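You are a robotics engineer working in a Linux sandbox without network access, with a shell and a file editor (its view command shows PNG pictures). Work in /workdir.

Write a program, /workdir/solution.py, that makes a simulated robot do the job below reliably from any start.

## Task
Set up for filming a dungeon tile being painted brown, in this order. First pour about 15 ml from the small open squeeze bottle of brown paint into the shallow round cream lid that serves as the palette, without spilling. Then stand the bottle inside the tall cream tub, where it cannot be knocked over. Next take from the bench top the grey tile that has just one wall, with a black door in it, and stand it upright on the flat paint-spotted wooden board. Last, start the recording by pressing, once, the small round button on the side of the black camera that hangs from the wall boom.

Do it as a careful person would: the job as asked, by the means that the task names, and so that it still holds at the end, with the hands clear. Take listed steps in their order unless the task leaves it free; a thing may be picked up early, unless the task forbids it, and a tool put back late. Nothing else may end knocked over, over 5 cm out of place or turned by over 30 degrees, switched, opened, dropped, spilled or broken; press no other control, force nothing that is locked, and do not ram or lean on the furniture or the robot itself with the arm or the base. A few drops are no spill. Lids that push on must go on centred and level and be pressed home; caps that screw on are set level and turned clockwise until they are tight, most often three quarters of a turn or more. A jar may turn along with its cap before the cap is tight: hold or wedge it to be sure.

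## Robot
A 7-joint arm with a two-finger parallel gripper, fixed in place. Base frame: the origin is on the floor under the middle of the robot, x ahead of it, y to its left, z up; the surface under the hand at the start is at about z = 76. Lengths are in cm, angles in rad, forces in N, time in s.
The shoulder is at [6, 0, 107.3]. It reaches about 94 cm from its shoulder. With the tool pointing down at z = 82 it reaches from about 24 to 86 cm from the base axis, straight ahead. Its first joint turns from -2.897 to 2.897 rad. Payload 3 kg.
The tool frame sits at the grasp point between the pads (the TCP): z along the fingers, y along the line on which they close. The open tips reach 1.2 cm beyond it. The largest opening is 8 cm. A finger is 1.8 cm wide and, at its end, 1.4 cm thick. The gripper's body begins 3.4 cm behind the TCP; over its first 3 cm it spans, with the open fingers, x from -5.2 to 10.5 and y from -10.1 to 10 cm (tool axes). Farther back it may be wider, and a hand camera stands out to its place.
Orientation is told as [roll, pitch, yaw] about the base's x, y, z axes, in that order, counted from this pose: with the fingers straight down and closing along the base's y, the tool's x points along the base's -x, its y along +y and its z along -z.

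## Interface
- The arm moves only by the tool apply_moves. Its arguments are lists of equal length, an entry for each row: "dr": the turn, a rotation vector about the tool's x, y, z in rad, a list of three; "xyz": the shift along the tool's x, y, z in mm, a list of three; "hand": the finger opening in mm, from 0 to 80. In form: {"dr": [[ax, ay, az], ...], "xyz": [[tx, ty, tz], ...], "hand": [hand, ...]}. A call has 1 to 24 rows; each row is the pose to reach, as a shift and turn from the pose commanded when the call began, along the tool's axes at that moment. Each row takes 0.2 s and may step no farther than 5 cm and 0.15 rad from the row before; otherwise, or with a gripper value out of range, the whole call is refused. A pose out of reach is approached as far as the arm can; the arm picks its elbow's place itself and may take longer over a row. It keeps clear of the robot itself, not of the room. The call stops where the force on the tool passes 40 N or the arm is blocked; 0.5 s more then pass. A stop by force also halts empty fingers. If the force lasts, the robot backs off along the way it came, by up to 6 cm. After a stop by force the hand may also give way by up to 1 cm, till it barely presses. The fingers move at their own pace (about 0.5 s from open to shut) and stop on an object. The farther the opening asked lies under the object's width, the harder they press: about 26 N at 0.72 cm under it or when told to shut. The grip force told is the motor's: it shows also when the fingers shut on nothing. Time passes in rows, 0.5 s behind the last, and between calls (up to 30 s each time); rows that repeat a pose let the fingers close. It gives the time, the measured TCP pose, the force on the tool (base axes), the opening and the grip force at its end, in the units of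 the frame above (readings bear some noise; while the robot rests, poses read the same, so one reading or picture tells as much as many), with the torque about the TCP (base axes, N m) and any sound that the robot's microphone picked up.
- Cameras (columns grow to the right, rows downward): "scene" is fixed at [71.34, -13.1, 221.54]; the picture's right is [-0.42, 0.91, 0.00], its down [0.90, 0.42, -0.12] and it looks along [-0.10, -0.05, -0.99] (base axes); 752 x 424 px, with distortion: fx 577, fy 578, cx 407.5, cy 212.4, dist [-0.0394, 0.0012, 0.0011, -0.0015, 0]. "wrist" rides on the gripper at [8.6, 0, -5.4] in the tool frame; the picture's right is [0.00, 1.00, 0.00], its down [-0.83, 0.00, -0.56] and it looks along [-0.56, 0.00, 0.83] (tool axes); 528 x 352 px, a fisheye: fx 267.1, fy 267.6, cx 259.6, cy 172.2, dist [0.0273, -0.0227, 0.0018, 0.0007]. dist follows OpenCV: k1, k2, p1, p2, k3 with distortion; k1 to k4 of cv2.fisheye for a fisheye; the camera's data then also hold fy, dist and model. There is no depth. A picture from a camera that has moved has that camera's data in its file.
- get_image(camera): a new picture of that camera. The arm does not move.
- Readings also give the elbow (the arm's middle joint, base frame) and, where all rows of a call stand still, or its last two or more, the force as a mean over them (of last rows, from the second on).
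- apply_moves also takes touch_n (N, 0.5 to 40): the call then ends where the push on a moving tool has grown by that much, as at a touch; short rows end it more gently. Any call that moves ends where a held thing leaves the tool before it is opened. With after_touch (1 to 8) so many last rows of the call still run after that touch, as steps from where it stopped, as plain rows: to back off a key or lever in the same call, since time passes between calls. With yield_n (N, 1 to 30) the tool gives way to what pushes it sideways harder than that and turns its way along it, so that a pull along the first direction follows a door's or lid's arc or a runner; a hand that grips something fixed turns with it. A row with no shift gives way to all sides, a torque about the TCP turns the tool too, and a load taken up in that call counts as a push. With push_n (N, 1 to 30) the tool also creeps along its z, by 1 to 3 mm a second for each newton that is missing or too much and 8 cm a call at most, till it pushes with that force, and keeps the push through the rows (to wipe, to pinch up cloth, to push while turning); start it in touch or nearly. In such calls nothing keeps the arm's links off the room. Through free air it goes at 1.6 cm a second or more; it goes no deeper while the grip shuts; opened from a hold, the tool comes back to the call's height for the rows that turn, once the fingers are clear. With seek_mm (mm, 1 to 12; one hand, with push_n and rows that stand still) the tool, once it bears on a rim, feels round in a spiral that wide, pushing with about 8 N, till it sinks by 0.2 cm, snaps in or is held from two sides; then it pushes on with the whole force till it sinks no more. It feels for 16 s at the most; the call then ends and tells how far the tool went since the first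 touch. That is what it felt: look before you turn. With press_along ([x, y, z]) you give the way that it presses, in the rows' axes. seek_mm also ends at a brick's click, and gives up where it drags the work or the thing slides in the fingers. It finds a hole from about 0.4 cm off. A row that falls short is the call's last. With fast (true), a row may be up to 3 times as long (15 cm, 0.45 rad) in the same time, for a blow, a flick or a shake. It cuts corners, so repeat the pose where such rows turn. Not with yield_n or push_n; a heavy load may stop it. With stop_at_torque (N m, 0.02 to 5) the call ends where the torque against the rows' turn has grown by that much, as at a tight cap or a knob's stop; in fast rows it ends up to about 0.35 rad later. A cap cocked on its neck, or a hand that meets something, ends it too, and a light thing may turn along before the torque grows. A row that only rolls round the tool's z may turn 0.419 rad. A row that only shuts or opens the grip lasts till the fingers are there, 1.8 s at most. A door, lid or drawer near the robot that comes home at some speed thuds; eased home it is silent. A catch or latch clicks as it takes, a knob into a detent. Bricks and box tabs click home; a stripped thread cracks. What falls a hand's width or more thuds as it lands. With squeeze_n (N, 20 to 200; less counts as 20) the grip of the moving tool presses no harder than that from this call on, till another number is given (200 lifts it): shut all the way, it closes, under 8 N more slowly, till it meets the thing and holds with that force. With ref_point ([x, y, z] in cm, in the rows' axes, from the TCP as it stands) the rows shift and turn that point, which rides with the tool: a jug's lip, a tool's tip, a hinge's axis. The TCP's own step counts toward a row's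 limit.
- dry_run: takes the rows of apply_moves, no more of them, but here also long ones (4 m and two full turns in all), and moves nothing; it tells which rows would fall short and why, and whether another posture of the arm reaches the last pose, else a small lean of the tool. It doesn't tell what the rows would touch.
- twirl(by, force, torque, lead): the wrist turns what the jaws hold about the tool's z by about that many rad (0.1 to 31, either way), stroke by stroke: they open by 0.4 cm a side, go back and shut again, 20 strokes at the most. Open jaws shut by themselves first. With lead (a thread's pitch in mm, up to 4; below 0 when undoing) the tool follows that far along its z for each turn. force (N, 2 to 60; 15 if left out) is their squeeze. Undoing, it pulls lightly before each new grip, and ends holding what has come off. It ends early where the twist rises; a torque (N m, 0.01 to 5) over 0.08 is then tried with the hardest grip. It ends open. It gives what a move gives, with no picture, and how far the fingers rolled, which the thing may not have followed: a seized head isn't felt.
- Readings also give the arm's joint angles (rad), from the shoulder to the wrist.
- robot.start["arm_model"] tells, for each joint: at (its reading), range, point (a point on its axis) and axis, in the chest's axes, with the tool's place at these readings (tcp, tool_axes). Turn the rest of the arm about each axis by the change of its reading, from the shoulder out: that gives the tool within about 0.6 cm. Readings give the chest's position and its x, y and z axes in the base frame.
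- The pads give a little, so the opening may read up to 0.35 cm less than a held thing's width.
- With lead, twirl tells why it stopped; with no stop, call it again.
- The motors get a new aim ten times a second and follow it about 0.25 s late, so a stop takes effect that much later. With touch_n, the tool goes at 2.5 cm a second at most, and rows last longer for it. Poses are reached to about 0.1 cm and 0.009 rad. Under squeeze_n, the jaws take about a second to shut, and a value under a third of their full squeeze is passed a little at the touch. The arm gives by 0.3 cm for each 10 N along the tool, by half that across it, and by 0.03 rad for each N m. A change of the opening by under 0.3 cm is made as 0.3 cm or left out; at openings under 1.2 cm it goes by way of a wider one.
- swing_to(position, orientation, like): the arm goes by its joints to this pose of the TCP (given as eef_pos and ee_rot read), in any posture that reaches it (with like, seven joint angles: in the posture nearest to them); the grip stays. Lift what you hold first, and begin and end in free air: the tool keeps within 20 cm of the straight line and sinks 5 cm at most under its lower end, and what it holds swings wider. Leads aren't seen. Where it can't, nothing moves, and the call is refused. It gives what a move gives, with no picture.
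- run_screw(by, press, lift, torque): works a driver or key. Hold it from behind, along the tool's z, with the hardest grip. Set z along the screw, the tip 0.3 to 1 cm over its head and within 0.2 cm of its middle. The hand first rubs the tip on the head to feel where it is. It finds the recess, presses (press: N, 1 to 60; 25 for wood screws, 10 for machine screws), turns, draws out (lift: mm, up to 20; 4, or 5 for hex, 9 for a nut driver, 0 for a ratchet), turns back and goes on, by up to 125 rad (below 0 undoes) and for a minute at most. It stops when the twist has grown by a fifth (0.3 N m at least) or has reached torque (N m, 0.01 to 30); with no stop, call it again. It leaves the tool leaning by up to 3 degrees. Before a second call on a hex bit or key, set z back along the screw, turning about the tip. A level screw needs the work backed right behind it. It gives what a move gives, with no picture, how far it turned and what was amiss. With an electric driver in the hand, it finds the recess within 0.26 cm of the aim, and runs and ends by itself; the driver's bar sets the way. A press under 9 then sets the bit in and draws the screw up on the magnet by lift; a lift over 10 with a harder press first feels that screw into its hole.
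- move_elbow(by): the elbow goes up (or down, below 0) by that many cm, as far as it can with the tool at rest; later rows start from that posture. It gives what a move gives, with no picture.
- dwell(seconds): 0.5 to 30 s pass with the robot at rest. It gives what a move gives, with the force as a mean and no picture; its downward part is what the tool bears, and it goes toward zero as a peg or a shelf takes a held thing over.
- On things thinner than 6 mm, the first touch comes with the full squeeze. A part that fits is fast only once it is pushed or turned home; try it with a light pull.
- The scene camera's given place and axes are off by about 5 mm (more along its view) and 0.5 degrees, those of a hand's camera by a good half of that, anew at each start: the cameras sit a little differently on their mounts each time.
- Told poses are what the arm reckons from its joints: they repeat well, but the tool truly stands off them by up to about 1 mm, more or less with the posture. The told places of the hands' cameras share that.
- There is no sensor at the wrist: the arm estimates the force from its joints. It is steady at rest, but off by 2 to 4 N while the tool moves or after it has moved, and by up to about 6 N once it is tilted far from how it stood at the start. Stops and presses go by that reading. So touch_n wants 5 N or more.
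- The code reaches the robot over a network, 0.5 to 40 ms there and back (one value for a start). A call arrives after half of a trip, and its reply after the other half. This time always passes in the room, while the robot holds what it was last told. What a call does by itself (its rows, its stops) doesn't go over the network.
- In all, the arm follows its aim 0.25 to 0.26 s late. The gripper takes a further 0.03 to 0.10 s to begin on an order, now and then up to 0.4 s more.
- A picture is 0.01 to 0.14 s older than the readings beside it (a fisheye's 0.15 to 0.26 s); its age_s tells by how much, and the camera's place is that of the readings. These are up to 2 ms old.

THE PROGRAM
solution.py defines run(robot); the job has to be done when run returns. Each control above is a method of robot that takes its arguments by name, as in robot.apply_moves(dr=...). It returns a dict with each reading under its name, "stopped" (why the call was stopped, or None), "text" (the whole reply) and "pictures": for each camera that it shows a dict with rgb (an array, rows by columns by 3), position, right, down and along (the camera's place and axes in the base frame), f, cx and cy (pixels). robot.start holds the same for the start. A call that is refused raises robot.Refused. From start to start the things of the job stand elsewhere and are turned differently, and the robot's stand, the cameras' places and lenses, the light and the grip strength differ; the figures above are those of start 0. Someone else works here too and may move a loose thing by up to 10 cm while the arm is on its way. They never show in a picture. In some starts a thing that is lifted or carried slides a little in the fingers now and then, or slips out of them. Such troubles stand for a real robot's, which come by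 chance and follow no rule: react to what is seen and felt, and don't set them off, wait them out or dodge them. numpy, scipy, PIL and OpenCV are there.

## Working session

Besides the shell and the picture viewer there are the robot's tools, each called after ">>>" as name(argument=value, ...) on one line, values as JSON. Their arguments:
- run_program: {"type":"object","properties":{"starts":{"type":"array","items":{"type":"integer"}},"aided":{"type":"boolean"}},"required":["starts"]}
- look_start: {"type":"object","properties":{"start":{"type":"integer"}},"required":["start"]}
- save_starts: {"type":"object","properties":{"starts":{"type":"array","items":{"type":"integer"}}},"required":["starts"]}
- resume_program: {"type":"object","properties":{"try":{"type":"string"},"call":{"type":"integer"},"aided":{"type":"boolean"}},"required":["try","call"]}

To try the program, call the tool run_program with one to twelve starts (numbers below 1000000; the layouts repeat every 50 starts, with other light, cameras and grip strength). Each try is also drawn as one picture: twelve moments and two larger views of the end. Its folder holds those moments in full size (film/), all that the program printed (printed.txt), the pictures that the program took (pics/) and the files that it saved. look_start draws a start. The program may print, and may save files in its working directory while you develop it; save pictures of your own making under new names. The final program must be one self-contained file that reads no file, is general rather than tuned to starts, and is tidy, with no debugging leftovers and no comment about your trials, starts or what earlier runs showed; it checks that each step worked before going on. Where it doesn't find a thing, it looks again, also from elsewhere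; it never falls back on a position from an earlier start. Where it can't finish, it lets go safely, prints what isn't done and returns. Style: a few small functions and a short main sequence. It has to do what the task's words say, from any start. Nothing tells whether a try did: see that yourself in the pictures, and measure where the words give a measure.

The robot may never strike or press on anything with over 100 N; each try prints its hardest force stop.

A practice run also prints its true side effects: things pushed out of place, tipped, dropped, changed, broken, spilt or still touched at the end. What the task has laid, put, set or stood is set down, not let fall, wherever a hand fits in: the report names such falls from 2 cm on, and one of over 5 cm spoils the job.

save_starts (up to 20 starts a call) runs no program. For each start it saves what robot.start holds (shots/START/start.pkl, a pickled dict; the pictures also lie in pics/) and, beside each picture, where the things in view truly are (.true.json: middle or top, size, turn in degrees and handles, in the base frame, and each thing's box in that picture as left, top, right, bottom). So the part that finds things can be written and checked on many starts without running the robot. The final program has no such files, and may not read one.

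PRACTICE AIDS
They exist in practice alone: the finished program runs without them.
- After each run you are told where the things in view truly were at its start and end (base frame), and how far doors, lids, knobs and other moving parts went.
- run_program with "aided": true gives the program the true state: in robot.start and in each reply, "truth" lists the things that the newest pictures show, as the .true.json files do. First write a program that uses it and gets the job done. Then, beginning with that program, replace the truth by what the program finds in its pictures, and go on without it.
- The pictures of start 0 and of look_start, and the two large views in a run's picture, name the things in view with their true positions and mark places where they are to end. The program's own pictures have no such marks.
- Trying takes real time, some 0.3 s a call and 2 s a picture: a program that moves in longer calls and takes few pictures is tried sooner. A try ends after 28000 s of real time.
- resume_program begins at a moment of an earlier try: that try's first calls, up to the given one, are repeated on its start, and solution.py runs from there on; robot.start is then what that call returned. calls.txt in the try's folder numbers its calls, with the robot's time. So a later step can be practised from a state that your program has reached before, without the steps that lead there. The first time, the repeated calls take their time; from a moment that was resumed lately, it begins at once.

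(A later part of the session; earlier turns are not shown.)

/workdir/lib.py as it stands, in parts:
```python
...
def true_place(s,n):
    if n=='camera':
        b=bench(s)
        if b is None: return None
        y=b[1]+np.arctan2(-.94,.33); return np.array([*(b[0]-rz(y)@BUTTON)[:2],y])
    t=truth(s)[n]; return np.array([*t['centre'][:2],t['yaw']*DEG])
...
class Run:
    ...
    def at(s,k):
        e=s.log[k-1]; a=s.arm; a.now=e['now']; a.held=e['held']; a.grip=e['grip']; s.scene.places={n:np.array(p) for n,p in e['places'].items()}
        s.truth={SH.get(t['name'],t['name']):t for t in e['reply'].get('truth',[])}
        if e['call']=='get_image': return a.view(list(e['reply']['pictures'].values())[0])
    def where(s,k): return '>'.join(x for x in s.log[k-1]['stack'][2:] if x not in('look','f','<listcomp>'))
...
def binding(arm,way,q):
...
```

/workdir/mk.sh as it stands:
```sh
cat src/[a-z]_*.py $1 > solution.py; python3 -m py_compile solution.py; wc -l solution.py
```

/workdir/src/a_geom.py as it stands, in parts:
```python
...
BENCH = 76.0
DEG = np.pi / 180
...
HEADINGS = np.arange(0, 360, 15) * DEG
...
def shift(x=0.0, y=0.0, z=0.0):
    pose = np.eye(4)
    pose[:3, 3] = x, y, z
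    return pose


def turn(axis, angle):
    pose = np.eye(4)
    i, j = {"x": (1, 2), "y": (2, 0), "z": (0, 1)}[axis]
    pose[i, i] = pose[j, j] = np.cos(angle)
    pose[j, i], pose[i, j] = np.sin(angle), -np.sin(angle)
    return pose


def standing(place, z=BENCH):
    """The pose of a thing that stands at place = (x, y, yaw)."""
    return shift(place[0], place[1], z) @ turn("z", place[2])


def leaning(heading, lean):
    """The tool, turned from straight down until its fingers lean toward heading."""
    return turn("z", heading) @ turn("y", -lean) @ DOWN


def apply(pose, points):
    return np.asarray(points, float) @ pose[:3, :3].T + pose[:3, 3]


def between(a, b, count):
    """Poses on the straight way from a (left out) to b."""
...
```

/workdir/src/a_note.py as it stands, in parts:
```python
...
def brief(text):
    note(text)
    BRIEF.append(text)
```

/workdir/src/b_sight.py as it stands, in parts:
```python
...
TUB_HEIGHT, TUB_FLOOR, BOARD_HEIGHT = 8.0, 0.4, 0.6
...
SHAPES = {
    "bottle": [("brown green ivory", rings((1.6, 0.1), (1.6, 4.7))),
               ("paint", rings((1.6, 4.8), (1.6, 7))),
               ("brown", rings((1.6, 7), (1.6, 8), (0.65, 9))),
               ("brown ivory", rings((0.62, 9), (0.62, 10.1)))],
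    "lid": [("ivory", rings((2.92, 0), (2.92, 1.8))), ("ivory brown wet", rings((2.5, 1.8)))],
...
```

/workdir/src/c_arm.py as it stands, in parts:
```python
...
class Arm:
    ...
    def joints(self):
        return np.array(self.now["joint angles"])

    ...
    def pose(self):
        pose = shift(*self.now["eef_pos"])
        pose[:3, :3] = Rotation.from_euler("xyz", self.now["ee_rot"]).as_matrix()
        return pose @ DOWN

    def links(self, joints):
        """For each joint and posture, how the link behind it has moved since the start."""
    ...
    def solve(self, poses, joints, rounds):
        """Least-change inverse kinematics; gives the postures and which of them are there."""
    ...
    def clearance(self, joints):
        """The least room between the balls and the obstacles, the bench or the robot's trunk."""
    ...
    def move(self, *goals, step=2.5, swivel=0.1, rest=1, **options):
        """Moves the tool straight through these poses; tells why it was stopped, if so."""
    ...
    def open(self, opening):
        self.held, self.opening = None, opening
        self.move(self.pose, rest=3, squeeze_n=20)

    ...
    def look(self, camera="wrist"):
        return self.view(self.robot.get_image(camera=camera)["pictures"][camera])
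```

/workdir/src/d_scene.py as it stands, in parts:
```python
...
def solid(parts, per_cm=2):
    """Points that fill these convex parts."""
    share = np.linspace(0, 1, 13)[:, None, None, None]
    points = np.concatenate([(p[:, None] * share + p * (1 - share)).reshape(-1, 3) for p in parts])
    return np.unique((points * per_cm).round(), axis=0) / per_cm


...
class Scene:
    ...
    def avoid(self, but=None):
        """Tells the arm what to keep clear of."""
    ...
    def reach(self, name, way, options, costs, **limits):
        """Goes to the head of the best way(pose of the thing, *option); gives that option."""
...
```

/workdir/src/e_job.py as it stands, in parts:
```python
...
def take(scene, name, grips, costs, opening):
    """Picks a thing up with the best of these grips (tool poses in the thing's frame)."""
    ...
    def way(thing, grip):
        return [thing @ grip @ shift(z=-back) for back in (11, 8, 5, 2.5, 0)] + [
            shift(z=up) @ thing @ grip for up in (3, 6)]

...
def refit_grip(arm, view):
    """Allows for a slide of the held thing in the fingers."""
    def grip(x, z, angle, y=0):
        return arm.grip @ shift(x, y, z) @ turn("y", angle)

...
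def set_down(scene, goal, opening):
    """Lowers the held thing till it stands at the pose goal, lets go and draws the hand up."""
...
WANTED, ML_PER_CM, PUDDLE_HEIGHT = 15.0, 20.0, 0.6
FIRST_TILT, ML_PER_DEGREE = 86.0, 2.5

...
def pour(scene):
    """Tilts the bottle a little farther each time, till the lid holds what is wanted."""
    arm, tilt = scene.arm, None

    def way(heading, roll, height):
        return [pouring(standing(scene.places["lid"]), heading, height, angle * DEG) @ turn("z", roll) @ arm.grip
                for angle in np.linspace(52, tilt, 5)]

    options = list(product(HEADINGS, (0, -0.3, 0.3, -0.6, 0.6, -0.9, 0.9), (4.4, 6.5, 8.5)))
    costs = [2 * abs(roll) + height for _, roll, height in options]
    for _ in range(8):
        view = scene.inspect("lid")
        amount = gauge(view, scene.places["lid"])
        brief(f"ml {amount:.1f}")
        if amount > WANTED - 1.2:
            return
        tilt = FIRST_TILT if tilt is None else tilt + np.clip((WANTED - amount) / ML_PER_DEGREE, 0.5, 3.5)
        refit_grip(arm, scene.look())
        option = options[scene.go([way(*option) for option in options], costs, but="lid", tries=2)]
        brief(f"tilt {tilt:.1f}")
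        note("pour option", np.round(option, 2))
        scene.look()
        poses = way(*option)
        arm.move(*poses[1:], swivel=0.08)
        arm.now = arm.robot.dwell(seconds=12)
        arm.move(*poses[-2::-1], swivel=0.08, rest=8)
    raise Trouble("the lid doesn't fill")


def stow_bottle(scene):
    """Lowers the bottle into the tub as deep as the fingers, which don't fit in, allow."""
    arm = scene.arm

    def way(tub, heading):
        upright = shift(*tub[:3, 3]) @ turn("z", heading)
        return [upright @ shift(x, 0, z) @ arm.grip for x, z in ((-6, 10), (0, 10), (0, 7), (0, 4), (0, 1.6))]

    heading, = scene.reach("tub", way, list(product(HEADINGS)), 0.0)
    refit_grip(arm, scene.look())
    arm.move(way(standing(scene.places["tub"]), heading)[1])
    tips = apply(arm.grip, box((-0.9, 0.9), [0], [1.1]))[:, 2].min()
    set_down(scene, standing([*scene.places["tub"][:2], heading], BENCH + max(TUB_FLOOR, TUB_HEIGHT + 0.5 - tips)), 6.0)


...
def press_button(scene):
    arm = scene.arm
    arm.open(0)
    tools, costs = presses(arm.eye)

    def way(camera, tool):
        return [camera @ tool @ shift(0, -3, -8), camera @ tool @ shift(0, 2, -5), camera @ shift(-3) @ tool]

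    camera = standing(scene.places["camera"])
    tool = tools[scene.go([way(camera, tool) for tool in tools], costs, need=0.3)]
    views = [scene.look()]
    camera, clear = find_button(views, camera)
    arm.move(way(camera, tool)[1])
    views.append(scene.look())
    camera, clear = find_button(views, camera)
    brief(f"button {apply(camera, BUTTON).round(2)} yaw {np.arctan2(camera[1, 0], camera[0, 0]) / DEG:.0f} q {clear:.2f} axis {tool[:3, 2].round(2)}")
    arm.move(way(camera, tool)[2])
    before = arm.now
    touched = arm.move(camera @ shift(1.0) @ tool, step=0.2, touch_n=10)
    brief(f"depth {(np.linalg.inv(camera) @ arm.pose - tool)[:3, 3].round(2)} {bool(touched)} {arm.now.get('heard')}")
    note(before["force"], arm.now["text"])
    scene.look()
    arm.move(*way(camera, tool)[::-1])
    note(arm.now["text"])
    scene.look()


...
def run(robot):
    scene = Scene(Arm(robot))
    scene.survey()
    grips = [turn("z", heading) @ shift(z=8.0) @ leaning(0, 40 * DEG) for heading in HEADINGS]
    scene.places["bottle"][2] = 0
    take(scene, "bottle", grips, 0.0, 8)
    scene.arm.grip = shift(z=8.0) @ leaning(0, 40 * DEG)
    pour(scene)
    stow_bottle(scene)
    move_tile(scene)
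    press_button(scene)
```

```bash
cd /workdir && export OMP_NUM_THREADS=1 OPENBLAS_NUM_THREADS=1 && python - <<'E'
s=open('src/e_job.py').read()
s=s.replace("FIRST_TILT, ML_PER_DEGREE = 86.0, 2.5","FIRST_TILT, ML_PER_DEGREE = 86.0, 2.7")
s=s.replace("if amount > WANTED - 1.2:","if amount > WANTED - 1.5:")
s=s.replace("""        arm.move(*poses[1:], swivel=0.08)
        arm.now = arm.robot.dwell(seconds=12)
""","""        arm.move(*poses[1:-1], swivel=0.08)
        arm.move(poses[-1], swivel=0.05)
        arm.now = arm.robot.dwell(seconds=12)
        tilt = np.arccos(arm.pose[2, :3] @ arm.grip[2, :3]) / DEG
        brief(f"({tilt:.1f})")
""")
s=s.replace("""    def way(tub, heading):
        upright = shift(*tub[:3, 3]) @ turn("z", heading)
""","""    def way(tub, heading, short):
        upright = shift(*tub[:3, 3]) @ turn("z", heading) @ shift(-short)
""")
s=s.replace("""    heading, = scene.reach("tub", way, list(product(HEADINGS)), 0.0)
    refit_grip(arm, scene.look())
    arm.move(way(standing(scene.places["tub"]), heading)[1])
""","""    options = list(product(HEADINGS, (0, 0.8)))
    option = scene.reach("tub", way, options, [3 * short for _, short in options])
    refit_grip(arm, scene.look())
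    above = way(standing(scene.places["tub"]), *option)[1]
    arm.move(above)
""")
s=s.replace("""    set_down(scene, standing([*scene.places["tub"][:2], heading], BENCH + max(TUB_FLOOR, TUB_HEIGHT + 0.5 - tips)), 6.0)""",
"""    set_down(scene, shift(z=max(TUB_FLOOR, TUB_HEIGHT + 0.5 - tips) - 10) @ above @ np.linalg.inv(arm.grip), 6.0)""")
s=s.replace("""    grips = [turn("z", heading) @ shift(z=8.0) @ leaning(0, 40 * DEG) for heading in HEADINGS]
""","""    grips = [shift(z=8.0) @ leaning(heading, lean * DEG) for lean in (46, 35) for heading in HEADINGS]
""")
s=s.replace("""take(scene, "bottle", grips, 0.0, 8)
    scene.arm.grip = shift(z=8.0) @ leaning(0, 40 * DEG)
""","""take(scene, "bottle", grips, np.repeat([0, 2.5], len(HEADINGS)), 8)
    scene.arm.grip = turn("z", -np.arctan2(*scene.arm.grip[1::-1, 2])) @ scene.arm.grip
""")
s=s.replace("step=0.2, touch_n=10)","step=0.2, touch_n=13)")
open('src/e_job.py','w').write(s)
E
sh mk.sh dev_log.py
```

```text
1103 solution.py
```

>>> run_program(starts=[1,2,8,9,10,11,12,13], aided=true)

```text
start 1: the program ran to its end; ended at 173 s after 92 calls; force stops 0; side effects: none; picture: runs/033_start1/film.png
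truly, at the start (base frame, cm): earth stone paint bottle middle [10.1, 69.7, 81.1], turned 148.0 degrees; palette lid middle [39.1, 77.2, 76.9], turned 34.0 degrees; cream mixing tub middle [22.5, 89.6, 80.0], turned -22.0 degrees; single doorway tile middle [0.4, 62.9, 78.9], turned -25.0 degrees; drying board middle [35.2, 56.3, 76.3], turned 168.0 degrees; overhead camera middle [44.0, 64.6, 102.7], turned to -35.0 degrees (shut -35.0, open 35.0)
truly, at the end (base frame, cm): earth stone paint bottle middle [22.5, 89.5, 81.5], turned 74.0 degrees; palette lid middle [39.1, 77.2, 76.9], turned 34.0 degrees; cream mixing tub middle [22.5, 89.6, 80.0], turned -22.0 degrees; single doorway tile middle [35.3, 56.6, 79.5], turned -102.0 degrees; drying board middle [35.2, 56.3, 76.3], turned 168.0 degrees; overhead camera record key middle [41.1, 66.3, 103.5], slid to -0.0 (shut 0.0, open 0.2); overhead camera middle [44.0, 64.6, 102.7], turned to -34.9 degrees (shut -35.0, open 35.0); corner doorway tile middle [49.2, 71.5, 78.9], turned -110.0 degrees; rinse water cup middle [43.6, 87.0, 81.0], turned 0.0 degrees; earth stone paint bottle cap middle [15.0, 80.0, 77.9], turned 0.0 degrees; fine paint brush middle [61.0, 68.8, 76.3], turned 176.0 degrees; used paper towel middle [61.0, 52.5, 76.4], its own corners [[57.1, 61.8, 76.9], [54.5, 45.2, 76.0], [65.1, 43.3, 76.4], [67.6, 59.8, 76.3]], 100% lying open
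truly, parts that move: overhead camera turns from -35 (shut) to 35 (open) degrees: -35 at the start, -35 to -34.9 on the way, -34.9 at the end; overhead camera record key slides from 0 (shut) to 2 (open) mm: -0 at the start, -0 to 1.5 on the way, -0 at the end
ml 0.5 | tilt 86.0 | (86.2) | ml 9.9 | tilt 88.1 | (88.3) | ml 15.4 | button [ 41.47  66.23 103.5 ] yaw 16 q 0.89 axis [ 0.96 -0.13 -0.26] | depth [-0.29  0.02  0.01] True click | cpu 39

start 2: the program ran to its end; ended at 173 s after 84 calls; force stops 0; side effects: doorway tile tipped; picture: runs/033_start2/film.png
truly, at the start (base frame, cm): earth stone paint bottle middle [21.8, 59.2, 81.1], turned -163.0 degrees; palette lid middle [60.0, 29.7, 76.9], turned 122.0 degrees; cream mixing tub middle [46.0, 74.0, 80.0], turned -64.0 degrees; single doorway tile middle [19.6, 66.4, 78.9], turned 127.0 degrees; drying board middle [33.1, 52.9, 76.3], turned -161.0 degrees; overhead camera middle [41.5, 35.8, 102.7], turned to -35.0 degrees (shut -35.0, open 35.0)
truly, at the end (base frame, cm): earth stone paint bottle middle [47.2, 74.1, 81.5], turned -147.0 degrees; palette lid middle [60.0, 29.7, 76.9], turned 122.0 degrees; cream mixing tub middle [46.1, 74.0, 80.0], turned -64.0 degrees; single doorway tile middle [21.6, 54.7, 78.9], turned 124.0 degrees; drying board middle [33.2, 52.9, 76.3], turned -161.0 degrees; earth stone paint bottle cap middle [31.8, 67.2, 77.9], turned -45.0 degrees; overhead camera middle [41.5, 35.8, 102.7], turned to -35.0 degrees (shut -35.0, open 35.0); rinse water cup middle [57.0, 51.9, 81.0], turned -45.0 degrees; corner doorway tile middle [50.0, 37.0, 78.9], turned -155.0 degrees; blue acrylic bottle middle [45.1, 90.9, 85.8], turned -62.0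 degrees; blue acrylic bottle cap middle [45.1, 90.9, 96.5], turned -62.0 degrees; fine paint brush middle [56.4, 26.7, 76.3], turned 131.0 degrees; grey floor tile middle [2.8, 86.3, 76.4], turned -40.0 degrees; bare floor tile middle [8.8, 92.3, 76.3], turned -48.0 degrees; gold paint bottle middle [64.5, 82.7, 86.4], turned -9.0 degrees
truly, parts that move: overhead camera turns from -35 (shut) to 35 (open) degrees: -35 at the start, -35 to -35 on the way, -35 at the end; overhead camera record key slides from 0 (shut) to 2 (open) mm: -0 at the start, -0 to -0 on the way, -0 at the end; spare toggle switch turns from -20 (shut) to 20 (open) degrees: -20 at the start, -20 to -20 on the way, -20 at the end; camera boom turns from -12 (shut) to 75 (open) degrees: -12 at the start, -12 to -12 on the way, -12 at the end; tripod camera shutter key slides from 0 (shut) to 2 (open) mm: -0 at the start, -0 to -0 on the way, -0 at the end; tripod camera record key slides from 0 (shut) to 2 (open) mm: -0 at the start, -0 to -0 on the way, -0 at the end
ml 0.3 | tilt 86.0 | (85.9) | ml 7.8 | tilt 88.6 | (88.8) | ml 15.2 | SLID bottle 66 [0.  0.  0.3 2.9] | STOP 84 travel the held thing left the tool; the commanded pose is now the measured one | EXC Slip('the tile slipped') move_tile>reach>go>travel>swing>check_hold | cpu 43

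start 8: the program ran to its end; ended at 356 s after 148 calls; force stops 0; side effects: earth stone is still touched; picture: runs/033_start8/film.png
truly, at the start (base frame, cm): earth stone paint bottle middle [41.5, 51.3, 81.1], turned -77.0 degrees; palette lid middle [50.9, 9.8, 76.9], turned -22.0 degrees; cream mixing tub middle [66.0, 57.8, 80.0], turned 34.0 degrees; single doorway tile middle [19.9, 44.1, 78.9], turned -14.0 degrees; drying board middle [30.6, 25.8, 76.3], turned 35.0 degrees; overhead camera middle [55.6, 21.6, 102.7], turned to -35.0 degrees (shut -35.0, open 35.0)
truly, at the end (base frame, cm): earth stone paint bottle middle [51.3, 12.6, 81.8], turned 67.0 degrees; palette lid middle [50.9, 9.8, 76.9], turned -22.0 degrees; cream mixing tub middle [66.0, 57.8, 80.0], turned 34.0 degrees; single doorway tile middle [19.9, 44.1, 78.9], turned -14.0 degrees; drying board middle [30.6, 25.8, 76.3], turned 35.0 degrees; used paper towel middle [59.1, 1.1, 76.4], its own corners [[62.9, 10.4, 76.9], [49.3, 0.5, 76.0], [55.4, -8.3, 76.4], [68.9, 1.6, 76.3]], 100% lying open; corner doorway tile middle [64.1, 22.8, 78.9], turned -155.0 degrees; fine paint brush middle [70.6, 12.6, 76.3], turned 131.0 degrees; overhead camera middle [55.6, 21.6, 102.7], turned to -35.0 degrees (shut -35.0, open 35.0); castle grey paint bottle cap middle [80.6, 10.6, 87.5], turned -105.0 degrees; castle grey paint bottle middle [80.6, 10.6, 81.2], turned -105.0 degrees; rinse water cup middle [71.1, 37.8, 81.0], turned -45.0 degrees; tripod camera shutter key middle [92.4, 5.2, 89.1], slid to -0.0 (shut 0.0, open 0.2); earth stone paint bottle cap middle [46.0, 53.0, 77.9], turned -45.0 degrees; tripod camera middle [93.0, 6.2, 82.5], turned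 -45.0 degrees; tripod camera record key middle [95.4, 7.3, 89.1], slid to -0.0 (shut 0.0, open 0.2)
truly, parts that move: overhead camera turns from -35 (shut) to 35 (open) degrees: -35 at the start, -35 to -35 on the way, -35 at the end; overhead camera record key slides from 0 (shut) to 2 (open) mm: -0 at the start, -0 to -0 on the way, -0 at the end; tripod camera shutter key slides from 0 (shut) to 2 (open) mm: -0 at the start, -0 to -0 on the way, -0 at the end; tripod camera record key slides from 0 (shut) to 2 (open) mm: -0 at the start, -0 to -0 on the way, -0 at the end
ml 1.0 | tilt 86.0 | (86.1) | ml 7.0 | tilt 89.1 | (89.0) | SLID bottle 73 [-0.4 -0.   0.4 -7.5] | ml 10.5 | tilt 90.7 | (90.8) | ml 11.0 | tilt 92.3 | (92.3) | SLID bottle 103 [ -0.7   0.1   0.5 -13.6] | ml 10.6 | tilt 93.9 | SLID bottle 107 [ -0.7   0.1   0.7 -18.1] | (94.0) | SLID bottle 114 [ -0.8   0.    0.6 -15.6] | ml 10.2 | tilt 95.7 | SLID bottle 119 [ -0.7  -0.    0.8 -19.9] | (95.5) | SLID bottle 128 [ -0.9   0.1   0.8 -17.5] | ml 10.3 | tilt 97.3 | SLID bottle 132 [ -0.8   0.1   0.8 -21.9] | (97.4) | SLID bottle 139 [ -0.9   0.1   1.  -19.6] | ml 10.3 | tilt 99.1 | SLID bottle 144 [ -0.8   0.1   1.1 -25.9] | (98.8) | EXC Trouble("the lid doesn't fill") pour | cpu 71

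start 9: the program ran to its end; ended at 180 s after 90 calls; force stops 0; side effects: none; picture: runs/033_start9/film.png
truly, at the start (base frame, cm): earth stone paint bottle middle [56.9, 15.5, 81.1], turned 59.0 degrees; palette lid middle [68.4, -5.9, 76.9], turned -51.0 degrees; cream mixing tub middle [86.1, 32.7, 80.0], turned 85.0 degrees; single doorway tile middle [60.8, 49.5, 78.9], turned 116.0 degrees; drying board middle [41.9, 21.7, 76.3], turned 152.0 degrees; overhead camera middle [76.8, 7.5, 102.7], turned to -35.0 degrees (shut -35.0, open 35.0)
truly, at the end (base frame, cm): earth stone paint bottle middle [86.1, 32.6, 81.5], turned -21.0 degrees; palette lid middle [68.4, -5.9, 76.9], turned -51.0 degrees; cream mixing tub middle [86.1, 32.7, 80.0], turned 85.0 degrees; single doorway tile middle [42.1, 21.9, 79.5], turned 92.0 degrees; drying board middle [41.9, 21.7, 76.3], turned 152.0 degrees; overhead camera record key middle [75.9, 10.7, 103.5], slid to -0.0 (shut 0.0, open 0.2); overhead camera middle [76.8, 7.5, 102.7], turned to -34.8 degrees (shut -35.0, open 35.0); corner doorway tile middle [85.3, 8.7, 78.9], turned -155.0 degrees; used paper towel middle [80.3, -13.1, 76.4], its own corners [[84.1, -3.7, 76.9], [70.5, -13.6, 76.0], [76.6, -22.5, 76.4], [90.1, -12.6, 76.3]], 100% lying open; rinse water cup middle [92.3, 23.6, 81.0], turned -45.0 degrees; fine paint brush middle [91.8, -1.6, 76.3], turned 131.0 degrees; castle grey paint bottle cap middle [101.8, -3.5, 87.5], turned -105.0 degrees; earth stone paint bottle cap middle [67.2, 38.9, 77.9], turned -45.0 degrees
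truly, parts that move: overhead camera turns from -35 (shut) to 35 (open) degrees: -35 at the start, -35 to -34.8 on the way, -34.8 at the end; tripod camera shutter key slides from 0 (shut) to 2 (open) mm: -0 at the start, -0 to -0 on the way, -0 at the end; overhead camera record key slides from 0 (shut) to 2 (open) mm: -0 at the start, -0 to 1.5 on the way, -0 at the end; camera boom turns from -12 (shut) to 75 (open) degrees: -12 at the start, -12 to -12 on the way, -12 at the end
ml 1.1 | tilt 86.0 | (85.9) | ml 8.9 | tilt 88.1 | (88.2) | ml 15.3 | button [ 75.64  10.86 103.45] yaw -28 q 0.94 axis [ 0.61  0.35 -0.71] | depth [0.2  0.06 0.02] True click | cpu 44

start 10: the program ran to its end; ended at 187 s after 91 calls; force stops 0; side effects: none; picture: runs/033_start10/film.png
truly, at the start (base frame, cm): earth stone paint bottle middle [79.6, 36.2, 81.1], turned -125.0 degrees; palette lid middle [59.5, 6.1, 76.9], turned 132.0 degrees; cream mixing tub middle [67.2, 29.3, 80.0], turned 3.0 degrees; single doorway tile middle [53.5, 48.1, 78.9], turned 32.0 degrees; drying board middle [44.2, 18.3, 76.3], turned -67.0 degrees; overhead camera record key middle [68.8, 17.8, 103.5], slid to -0.0 (shut 0.0, open 0.2); overhead camera middle [69.7, 14.6, 102.7], turned to -35.0 degrees (shut -35.0, open 35.0)
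truly, at the end (base frame, cm): earth stone paint bottle middle [67.1, 29.7, 81.5], turned -114.0 degrees; palette lid middle [59.5, 6.1, 76.9], turned 132.0 degrees; cream mixing tub middle [67.2, 29.3, 80.0], turned 3.0 degrees; drying board middle [44.2, 18.3, 76.3], turned -68.0 degrees; overhead camera record key middle [68.9, 17.8, 103.4], slid to -0.0 (shut 0.0, open 0.2); overhead camera middle [69.7, 14.6, 102.7], turned to -31.7 degrees (shut -35.0, open 35.0); corner doorway tile middle [78.3, 15.8, 78.9], turned -155.0 degrees; used paper towel middle [73.2, -6.0, 76.4], its own corners [[77.0, 3.3, 76.9], [63.4, -6.6, 76.0], [69.5, -15.4, 76.4], [83.0, -5.5, 76.3]], 100% lying open; rinse water cup middle [85.3, 30.7, 81.0], turned -45.0 degrees; fine paint brush middle [84.7, 5.5, 76.3], turned 131.0 degrees; castle grey paint bottle cap middle [94.8, 3.5, 87.5], turned -105.0 degrees; earth stone paint bottle cap middle [60.1, 46.0, 77.9], turned -45.0 degrees
truly, parts that move: overhead camera record key slides from 0 (shut) to 2 (open) mm: -0 at the start, -0 to 1.5 on the way, -0 at the end; overhead camera turns from -35 (shut) to 35 (open) degrees: -35 at the start, -35 to -31.6 on the way, -31.7 at the end; camera boom turns from -12 (shut) to 75 (open) degrees: -12 at the start, -12 to -12 on the way, -12 at the end
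ml 0.7 | tilt 86.0 | (85.9) | ml 9.3 | tilt 88.0 | (88.1) | ml 15.1 | button [ 68.63  17.98 103.32] yaw -29 q 0.95 axis [ 0.61  0.35 -0.71] | depth [ 0.14  0.04 -0.08] True click | cpu 45

start 11: the program ran to its end; ended at 359 s after 156 calls; force stops 0; side effects: palette lid was pushed out of place; earth stone is still touched; something was spilt; picture: runs/033_start11/film.png
truly, at the start (base frame, cm): earth stone paint bottle middle [58.0, 19.2, 81.1], turned -11.0 degrees; palette lid middle [60.7, 7.6, 76.9], turned -58.0 degrees; cream mixing tub middle [73.3, 55.8, 80.0], turned 47.0 degrees; single doorway tile middle [53.5, 56.6, 78.9], turned 4.0 degrees; drying board middle [59.6, 35.6, 76.3], turned -89.0 degrees; overhead camera record key middle [61.8, 17.8, 103.5], slid to -0.0 (shut 0.0, open 0.2); overhead camera middle [62.7, 14.6, 102.7], turned to -35.0 degrees (shut -35.0, open 35.0)
truly, at the end (base frame, cm): earth stone paint bottle middle [63.9, 18.2, 80.9], turned -50.0 degrees; palette lid middle [61.8, 15.3, 76.9], turned -67.0 degrees; cream mixing tub middle [73.3, 55.8, 80.0], turned 47.0 degrees; single doorway tile middle [53.5, 56.6, 78.9], turned 4.0 degrees; drying board middle [59.6, 35.6, 76.3], turned -89.0 degrees; corner doorway tile middle [71.2, 15.8, 78.9], turned -155.0 degrees; fine paint brush middle [77.6, 5.5, 76.3], turned 131.0 degrees; overhead camera middle [62.7, 14.6, 102.7], turned to -34.8 degrees (shut -35.0, open 35.0); rinse water cup middle [78.2, 30.7, 81.0], turned -45.0 degrees; used paper towel middle [66.2, -6.0, 76.4], its own corners [[69.9, 3.3, 76.9], [56.4, -6.6, 76.0], [62.5, -15.4, 76.4], [75.9, -5.5, 76.3]], 100% lying open; castle grey paint bottle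 middle [87.7, 3.5, 81.2], turned -105.0 degrees; castle grey paint bottle cap middle [87.7, 3.5, 87.5], turned -105.0 degrees; earth stone paint bottle cap middle [53.0, 46.0, 77.9], turned -45.0 degrees; paper towel on the roll middle [102.5, 15.3, 89.8], its own corners [[110.0, 10.9, 76.0], [110.2, 11.4, 103.4], [103.2, 23.5, 103.5], [103.4, 23.4, 76.0]], 3% lying open; long liner brush middle [102.9, 5.6, 76.3], turned 127.0 degrees; tripod camera shutter key middle [99.5, -1.9, 89.1], slid to -0.0 (shut 0.0, open 0.2)
truly, parts that move: overhead camera record key slides from 0 (shut) to 2 (open) mm: -0 at the start, -0 to -0 on the way, -0 at the end; overhead camera turns from -35 (shut) to 35 (open) degrees: -35 at the start, -35 to -34.8 on the way, -34.8 at the end; tripod camera shutter key slides from 0 (shut) to 2 (open) mm: -0 at the start, -0 to -0 on the way, -0 at the end
ml 0.7 | tilt 86.0 | (85.8) | ml 7.1 | tilt 88.7 | SLID bottle 49 [-0.1 -0.   0.2 -1. ] | (88.8) | SLID bottle 58 [-0.2  0.   0.4 -3.4] | ml 12.9 | tilt 89.6 | SLID bottle 66 [ -0.5  -0.    0.7 -14. ] | (89.7) | SLID bottle 74 [ -0.5  -0.    0.7 -11.6] | ml 13.2 | tilt 90.4 | SLID bottle 78 [ -0.6   0.    0.9 -18. ] | (90.6) | SLID bottle 87 [ -0.6   0.    0.9 -13.2] | ml 12.8 | tilt 91.4 | SLID bottle 93 [ -0.6  -0.    1.3 -19.9] | (91.1) | SLID bottle 103 [ -0.7  -0.1   1.4 -14.4] | ml 12.7 | tilt 92.0 | SLID bottle 109 [ -0.4   0.1   1.2 -15.2] | MOVED palette lid [60.7  7.6 76.9]->[59.6 11.6 78.2] tilt 35 call 109 | (91.9) | MOVED palette lid [59.6 11.6 78.2]->[60.1 13.6 76.9] tilt 0 call 117 | SLID bottle 119 [ -0.5   0.1   1.4 -18.3] | ml 11.0 | tilt 93.4 | SLID bottle 130 [ -0.8  -0.6   1.2 -31.2] | MOVED palette lid [60.1 13.6 76.9]->[61.5 15.7 76.9] tilt 0 call 130 | STOP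 131 pour stopped in row 10: the arm was blocked; the commanded pose is now the measu | STOP 132 pour stopped in row 3: the arm was blocked; the commanded pose is now the measur | (83.5) | SLID bottle 140 [ -1.    0.1   0.6 -11.4] | MOVED palette lid [61.5 15.7 76.9]->[61.8 15.3 76.9] tilt 0 call 140 | MOVED overhead camera record key [ 61.8  17.8 103.5]->[ 61.2  18.5 103.5] tilt None call 140 | MOVED overhead camera [ 62.7  14.6 102.7]->[ 62.   15.3 102.7] tilt None call 140 | SLID bottle 143 [ -1.1   0.1   0.7 -19.5] | SLID bottle 147 [ -1.    0.1   0.7 -11.5] | ml 11.0 | tight | tilt 85.0 | SLID bottle 152 [ -0.5  -0.    0.3 -15.9] | STOP 153 pour stopped in row 6: the arm was blocked (forearm on something outside); the c | STOP 154 pour stopped in row 2: the arm was blocked; the commanded pose is now the measur | (72.7) | STOP 156 pour stopped in row 3: the arm was blocked (forearm on something outside); the c | EXC Trouble("the lid doesn't fill") pour | cpu 67

start 12: the program ran to its end; ended at 210 s after 98 calls; force stops 0; side effects: none; picture: runs/033_start12/film.png
truly, at the start (base frame, cm): earth stone paint bottle middle [63.3, -6.6, 81.1], turned 60.0 degrees; palette lid middle [70.7, -34.6, 76.9], turned -130.0 degrees; cream mixing tub middle [91.9, 2.3, 80.0], turned -94.0 degrees; single doorway tile middle [61.6, 25.5, 78.9], turned -124.0 degrees; drying board middle [42.3, 7.2, 76.3], turned -173.0 degrees; overhead camera record key middle [56.3, -21.1, 103.5], slid to -0.0 (shut 0.0, open 0.2); overhead camera middle [54.6, -24.0, 102.7], turned to -35.0 degrees (shut -35.0, open 35.0); camera boom middle [82.1, -25.8, 142.0], turned to -12.0 degrees (shut -12.0, open 75.0)
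truly, at the end (base frame, cm): earth stone paint bottle middle [92.4, 3.0, 81.5], turned 151.0 degrees; palette lid middle [70.7, -34.6, 76.9], turned -130.0 degrees; cream mixing tub middle [91.9, 2.3, 80.0], turned -94.0 degrees; single doorway tile middle [42.2, 8.3, 79.5], turned -98.0 degrees; drying board middle [42.3, 7.2, 76.3], turned -173.0 degrees; overhead camera record key middle [56.3, -21.1, 103.5], slid to -0.0 (shut 0.0, open 0.2); overhead camera middle [54.6, -24.0, 102.7], turned to -33.6 degrees (shut -35.0, open 35.0); corner doorway tile middle [61.5, -29.2, 78.9], turned 160.0 degrees; used paper towel middle [42.5, -41.0, 76.4], its own corners [[51.8, -37.1, 76.9], [35.2, -34.5, 76.0], [33.3, -45.1, 76.4], [49.8, -47.6, 76.3]], 100% lying open; rinse water cup middle [77.0, -23.6, 81.0], turned -90.0 degrees; fine paint brush middle [58.8, -41.0, 76.3], turned 86.0 degrees; castle grey paint bottle cap middle [64.5, -49.5, 87.5], turned -150.0 degrees; earth stone paint bottle cap middle [70.0, 5.0, 77.9], turned -90.0 degrees
truly, parts that move: overhead camera record key slides from 0 (shut) to 2 (open) mm: -0 at the start, -0 to 1.5 on the way, -0 at the end; overhead camera turns from -35 (shut) to 35 (open) degrees: -35 at the start, -35 to -33.6 on the way, -33.6 at the end; camera boom turns from -12 (shut) to 75 (open) degrees: -12 at the start, -12 to -12 on the way, -12 at the end; centre unit fourth drawer slides from 0 (shut) to 110 (open) mm: 0 at the start, 0 to 0 on the way, 0 at the end; centre unit fifth drawer slides from 0 (shut) to 110 (open) mm: 0 at the start, 0 to 0 on the way, 0 at the end; centre unit third drawer slides from 0 (shut) to 110 (open) mm: 0 at the start, 0 to 0 on the way, 0 at the end; centre unit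 sixth drawer slides from 0 (shut) to 110 (open) mm: 0 at the start, 0 to 0 on the way, 0 at the end; tripod camera shutter key slides from 0 (shut) to 2 (open) mm: -0 at the start, -0 to -0 on the way, -0 at the end
ml 0.2 | tight | tilt 86.0 | (86.0) | ml 7.0 | tight | tilt 88.9 | (89.0) | ml 12.5 | tight | tilt 89.9 | (89.9) | ml 16.7 | button [ 56.03 -20.92 103.42] yaw -73 q 0.93 axis [ 0.61  0.35 -0.71] | depth [0.18 0.02 0.02] True click | cpu 53

start 13: the program ran to its end; ended at 106 s after 46 calls; force stops 0; side effects: earth stone is still touched; overhead camera is still touched; picture: runs/033_start13/film.png
truly, at the start (base frame, cm): earth stone paint bottle middle [82.0, 26.5, 81.1], turned 33.0 degrees; palette lid middle [68.7, 1.7, 76.9], turned 30.0 degrees; cream mixing tub middle [68.1, 43.5, 80.0], turned -55.0 degrees; single doorway tile middle [48.4, 42.1, 78.9], turned -132.0 degrees; drying board middle [52.1, 17.0, 76.3], turned 128.0 degrees; overhead camera middle [73.3, 4.0, 102.7], turned to -35.0 degrees (shut -35.0, open 35.0)
truly, at the end (base frame, cm): earth stone paint bottle middle [66.5, 5.2, 81.9], turned 43.0 degrees; palette lid middle [68.7, 1.7, 76.9], turned 30.0 degrees; cream mixing tub middle [68.1, 43.5, 80.0], turned -55.0 degrees; single doorway tile middle [48.4, 42.1, 78.9], turned -132.0 degrees; drying board middle [52.1, 17.0, 76.3], turned 128.0 degrees; corner doorway tile middle [81.8, 5.2, 78.9], turned -155.0 degrees; overhead camera middle [73.3, 4.0, 102.7], turned to -35.0 degrees (shut -35.0, open 35.0); fine paint brush middle [88.2, -5.1, 76.3], turned 131.0 degrees; used paper towel middle [76.8, -16.6, 76.4], its own corners [[80.6, -7.3, 76.9], [67.0, -17.2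, 76.0], [73.1, -26.0, 76.4], [86.5, -16.1, 76.3]], 100% lying open; rinse water cup middle [88.8, 20.1, 81.0], turned -45.0 degrees; castle grey paint bottle middle [98.3, -7.1, 81.2], turned -105.0 degrees; castle grey paint bottle cap middle [98.3, -7.1, 87.5], turned -105.0 degrees; earth stone paint bottle cap middle [63.6, 35.4, 77.9], turned -45.0 degrees
truly, parts that move: overhead camera turns from -35 (shut) to 35 (open) degrees: -35 at the start, -35 to -33.9 on the way, -35 at the end; overhead camera record key slides from 0 (shut) to 2 (open) mm: -0 at the start, -0 to -0 on the way, -0 at the end; camera boom turns from -12 (shut) to 75 (open) degrees: -12 at the start, -12 to -12 on the way, -12 at the end; tripod camera shutter key slides from 0 (shut) to 2 (open) mm: -0 at the start, -0 to -0 on the way, -0 at the end
ml 0.6 | tilt 86.0 | (86.0) | ml 10.9 | tilt 87.5 | STOP 43 pour stopped in row 6: the arm was blocked; the commanded pose is now the measur | STOP 44 pour stopped in row 2: the arm was blocked (forearm on something outside); the c | (68.6) | STOP 46 pour stopped in row 2: the arm was blocked; the commanded pose is now the measur | tight | tight | tight | EXC Trouble('no clear way for the arm') pour>inspect>gaze>go | cpu 120
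```

```bash
cd /workdir && export OMP_NUM_THREADS=1 OPENBLAS_NUM_THREADS=1 && cat > t23.py <<'E'
from lib import *
np.set_printoptions(precision=2,suppress=True,linewidth=200)
def drift(f,ks=None,verbose=False):
    r=Run(f); arm=r.arm; out=[]
    for k,e in enumerate(r.log,1):
        if e['call']=='apply_moves' and k>1 and (ks is None or k in ks):
            r.at(k-1); q0=arm.joints; a=arm.pose; r.at(k); b=arm.pose; q=q0[None]
            for p in between(a,b,8): q,_=arm.solve(p[None],q,4)
            r.scene.avoid('lid')
            d=abs(q[0]-arm.joints).max()
            if verbose or d>0.15: print(f,k,r.where(k),q0,'->',arm.joints,'pred',q[0],arm.clearance(q),arm.clearance(arm.joints[None]),binding(arm,[b],arm.joints) if verbose else '')
if __name__=='__main__':
    drift('033_start13',[30,31,33,43,44],True)
    drift('033_start11',[131,153],True)
    for s in (1,9,10,12): drift(f'033_start{s}')
E
python t23.py
```

```text
033_start13 33 pour>move [-0.09  0.49  0.12  2.07  0.83  0.43 -0.08] -> [-0.27  0.66  0.17  1.88  0.91  0.87 -0.09] pred [-0.27  0.66  0.17  1.88  0.91  0.87 -0.09] [2.58] [2.7] (np.float64(2.6), 'step', 0, 'ball', 9, [70.0, 2.0, 27.0])
033_start13 43 pour>move [-0.14  0.51  0.13  2.02  0.73  0.57 -0.26] -> [-0.21  0.62  0.14  1.86  0.73  0.89 -0.19] pred [-0.21  0.62  0.14  1.86  0.73  0.89 -0.19] [1.41] [1.35] (np.float64(1.4), 'step', 0, 'ball', 9, [70.0, 2.0, 27.0])
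033_start13 44 pour>move [-0.21  0.62  0.14  1.86  0.73  0.89 -0.19] -> [-0.21  0.63  0.14  1.85  0.73  0.9  -0.18] pred [-0.21  0.63  0.14  1.85  0.73  0.9  -0.18] [1.32] [1.28] (np.float64(1.3), 'step', 0, 'ball', 9, [70.0, 2.0, 27.0])
033_start11 131 pour>move [-0.73  0.58  0.89  2.3   0.05  0.38  0.13] -> [-0.74  0.87  0.84  1.99  0.15  0.9   0.13] pred [-0.75  0.87  0.85  1.99  0.14  0.9   0.14] [1.57] [1.54] (np.float64(1.5), 'step', 0, 'ball', 9, [62.0, 11.0, 26.0])
033_start11 153 pour>move [ 1.29  0.72 -0.84  2.2   1.28  0.2   1.12] -> [ 1.16  0.7  -0.76  2.13  2.27  0.31  0.24] pred [ 1.16  0.7  -0.76  2.13  2.27  0.31  0.24] [1.06] [1.03] (np.float64(1.0), 'step', 0, 'ball', 9, [61.0, 20.0, 28.0])
```

```bash
cd /workdir && export OMP_NUM_THREADS=1 OPENBLAS_NUM_THREADS=1 && python - <<'E'
from lib import *
np.set_printoptions(precision=1,suppress=True,linewidth=200)
for f,k in (('033_start13',43),('033_start13',44),('033_start13',33),('033_start11',131),('033_start11',153),('033_start11',156)):
    r=Run(f); r.at(k); arm=r.arm; s=int(f.split('start')[1]); tp=true_place(s,'camera')
    pts=apply(standing(tp),solid([p for _,p in SHAPES['camera'][:3]],4))
    straight = np.linalg.inv(arm.links(np.zeros((1, 7)))[:, 0]) @ shift(*arm.points[1])
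    L=arm.links(arm.joints[None])[4,0]@straight[4]
    loc=apply(np.linalg.inv(L),pts); d=np.linalg.norm(loc-(0,5.5,70),axis=1); j=np.argsort(d)[:1]
    j2=np.argmin(np.linalg.norm(loc-(0,8,63),axis=1))
    print(f,k,'est',r.scene.places['camera']*(1,1,57.3),'true',tp*(1,1,57.3)%360,'nearest',loc[j],d[j],loc[j2],'in cam',apply(np.linalg.inv(standing(tp)),pts[j]),arm.now['force'])
E
```

```text
033_start13 43 est [ 74.4   4.1 326.5] true [ 74.1   3.9 334.3] nearest [[ 0.1  9.4 75.6]] [6.8] [ 0.1  9.4 75.6] in cam [[-2.5 -4.3 27. ]] [0.0, -2.3, -0.5]
033_start13 44 est [ 74.4   4.1 326.5] true [ 74.1   3.9 334.3] nearest [[ 0.4  9.3 75.5]] [6.7] [ 0.4  9.3 75.5] in cam [[-2.5 -4.3 27. ]] [1.4, -0.9, -3.0]
033_start13 33 est [ 74.4   4.1 326.5] true [ 74.1   3.9 334.3] nearest [[ 2.6 11.9 74. ]] [8.] [ 2.6 11.9 74. ] in cam [[-2.5 -4.3 27. ]] [-1.4, -1.5, -2.0]
033_start11 131 est [ 63.6  14.6 333.6] true [ 63.4  14.5 334.3] nearest [[ 0.1 11.4 74. ]] [7.1] [ 2.5 11.7 73.3] in cam [[ 0.5 -4.2 27. ]] [2.1, -0.9, -0.1]
033_start11 153 est [ 63.6  14.6 333.6] true [ 63.4  14.5 334.3] nearest [[ 0.1 11.  73.9]] [6.8] [-0.1 11.7 73.4] in cam [[-5.3  4.2 27.8]] [2.4, -3.5, 0.0]
033_start11 156 est [ 63.6  14.6 333.6] true [ 63.4  14.5 334.3] nearest [[ 2.2 10.9 73.4]] [6.8] [ 2.1 11.6 73. ] in cam [[-5.   3.5 27.8]] [1.9, -2.8, -0.4]
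```

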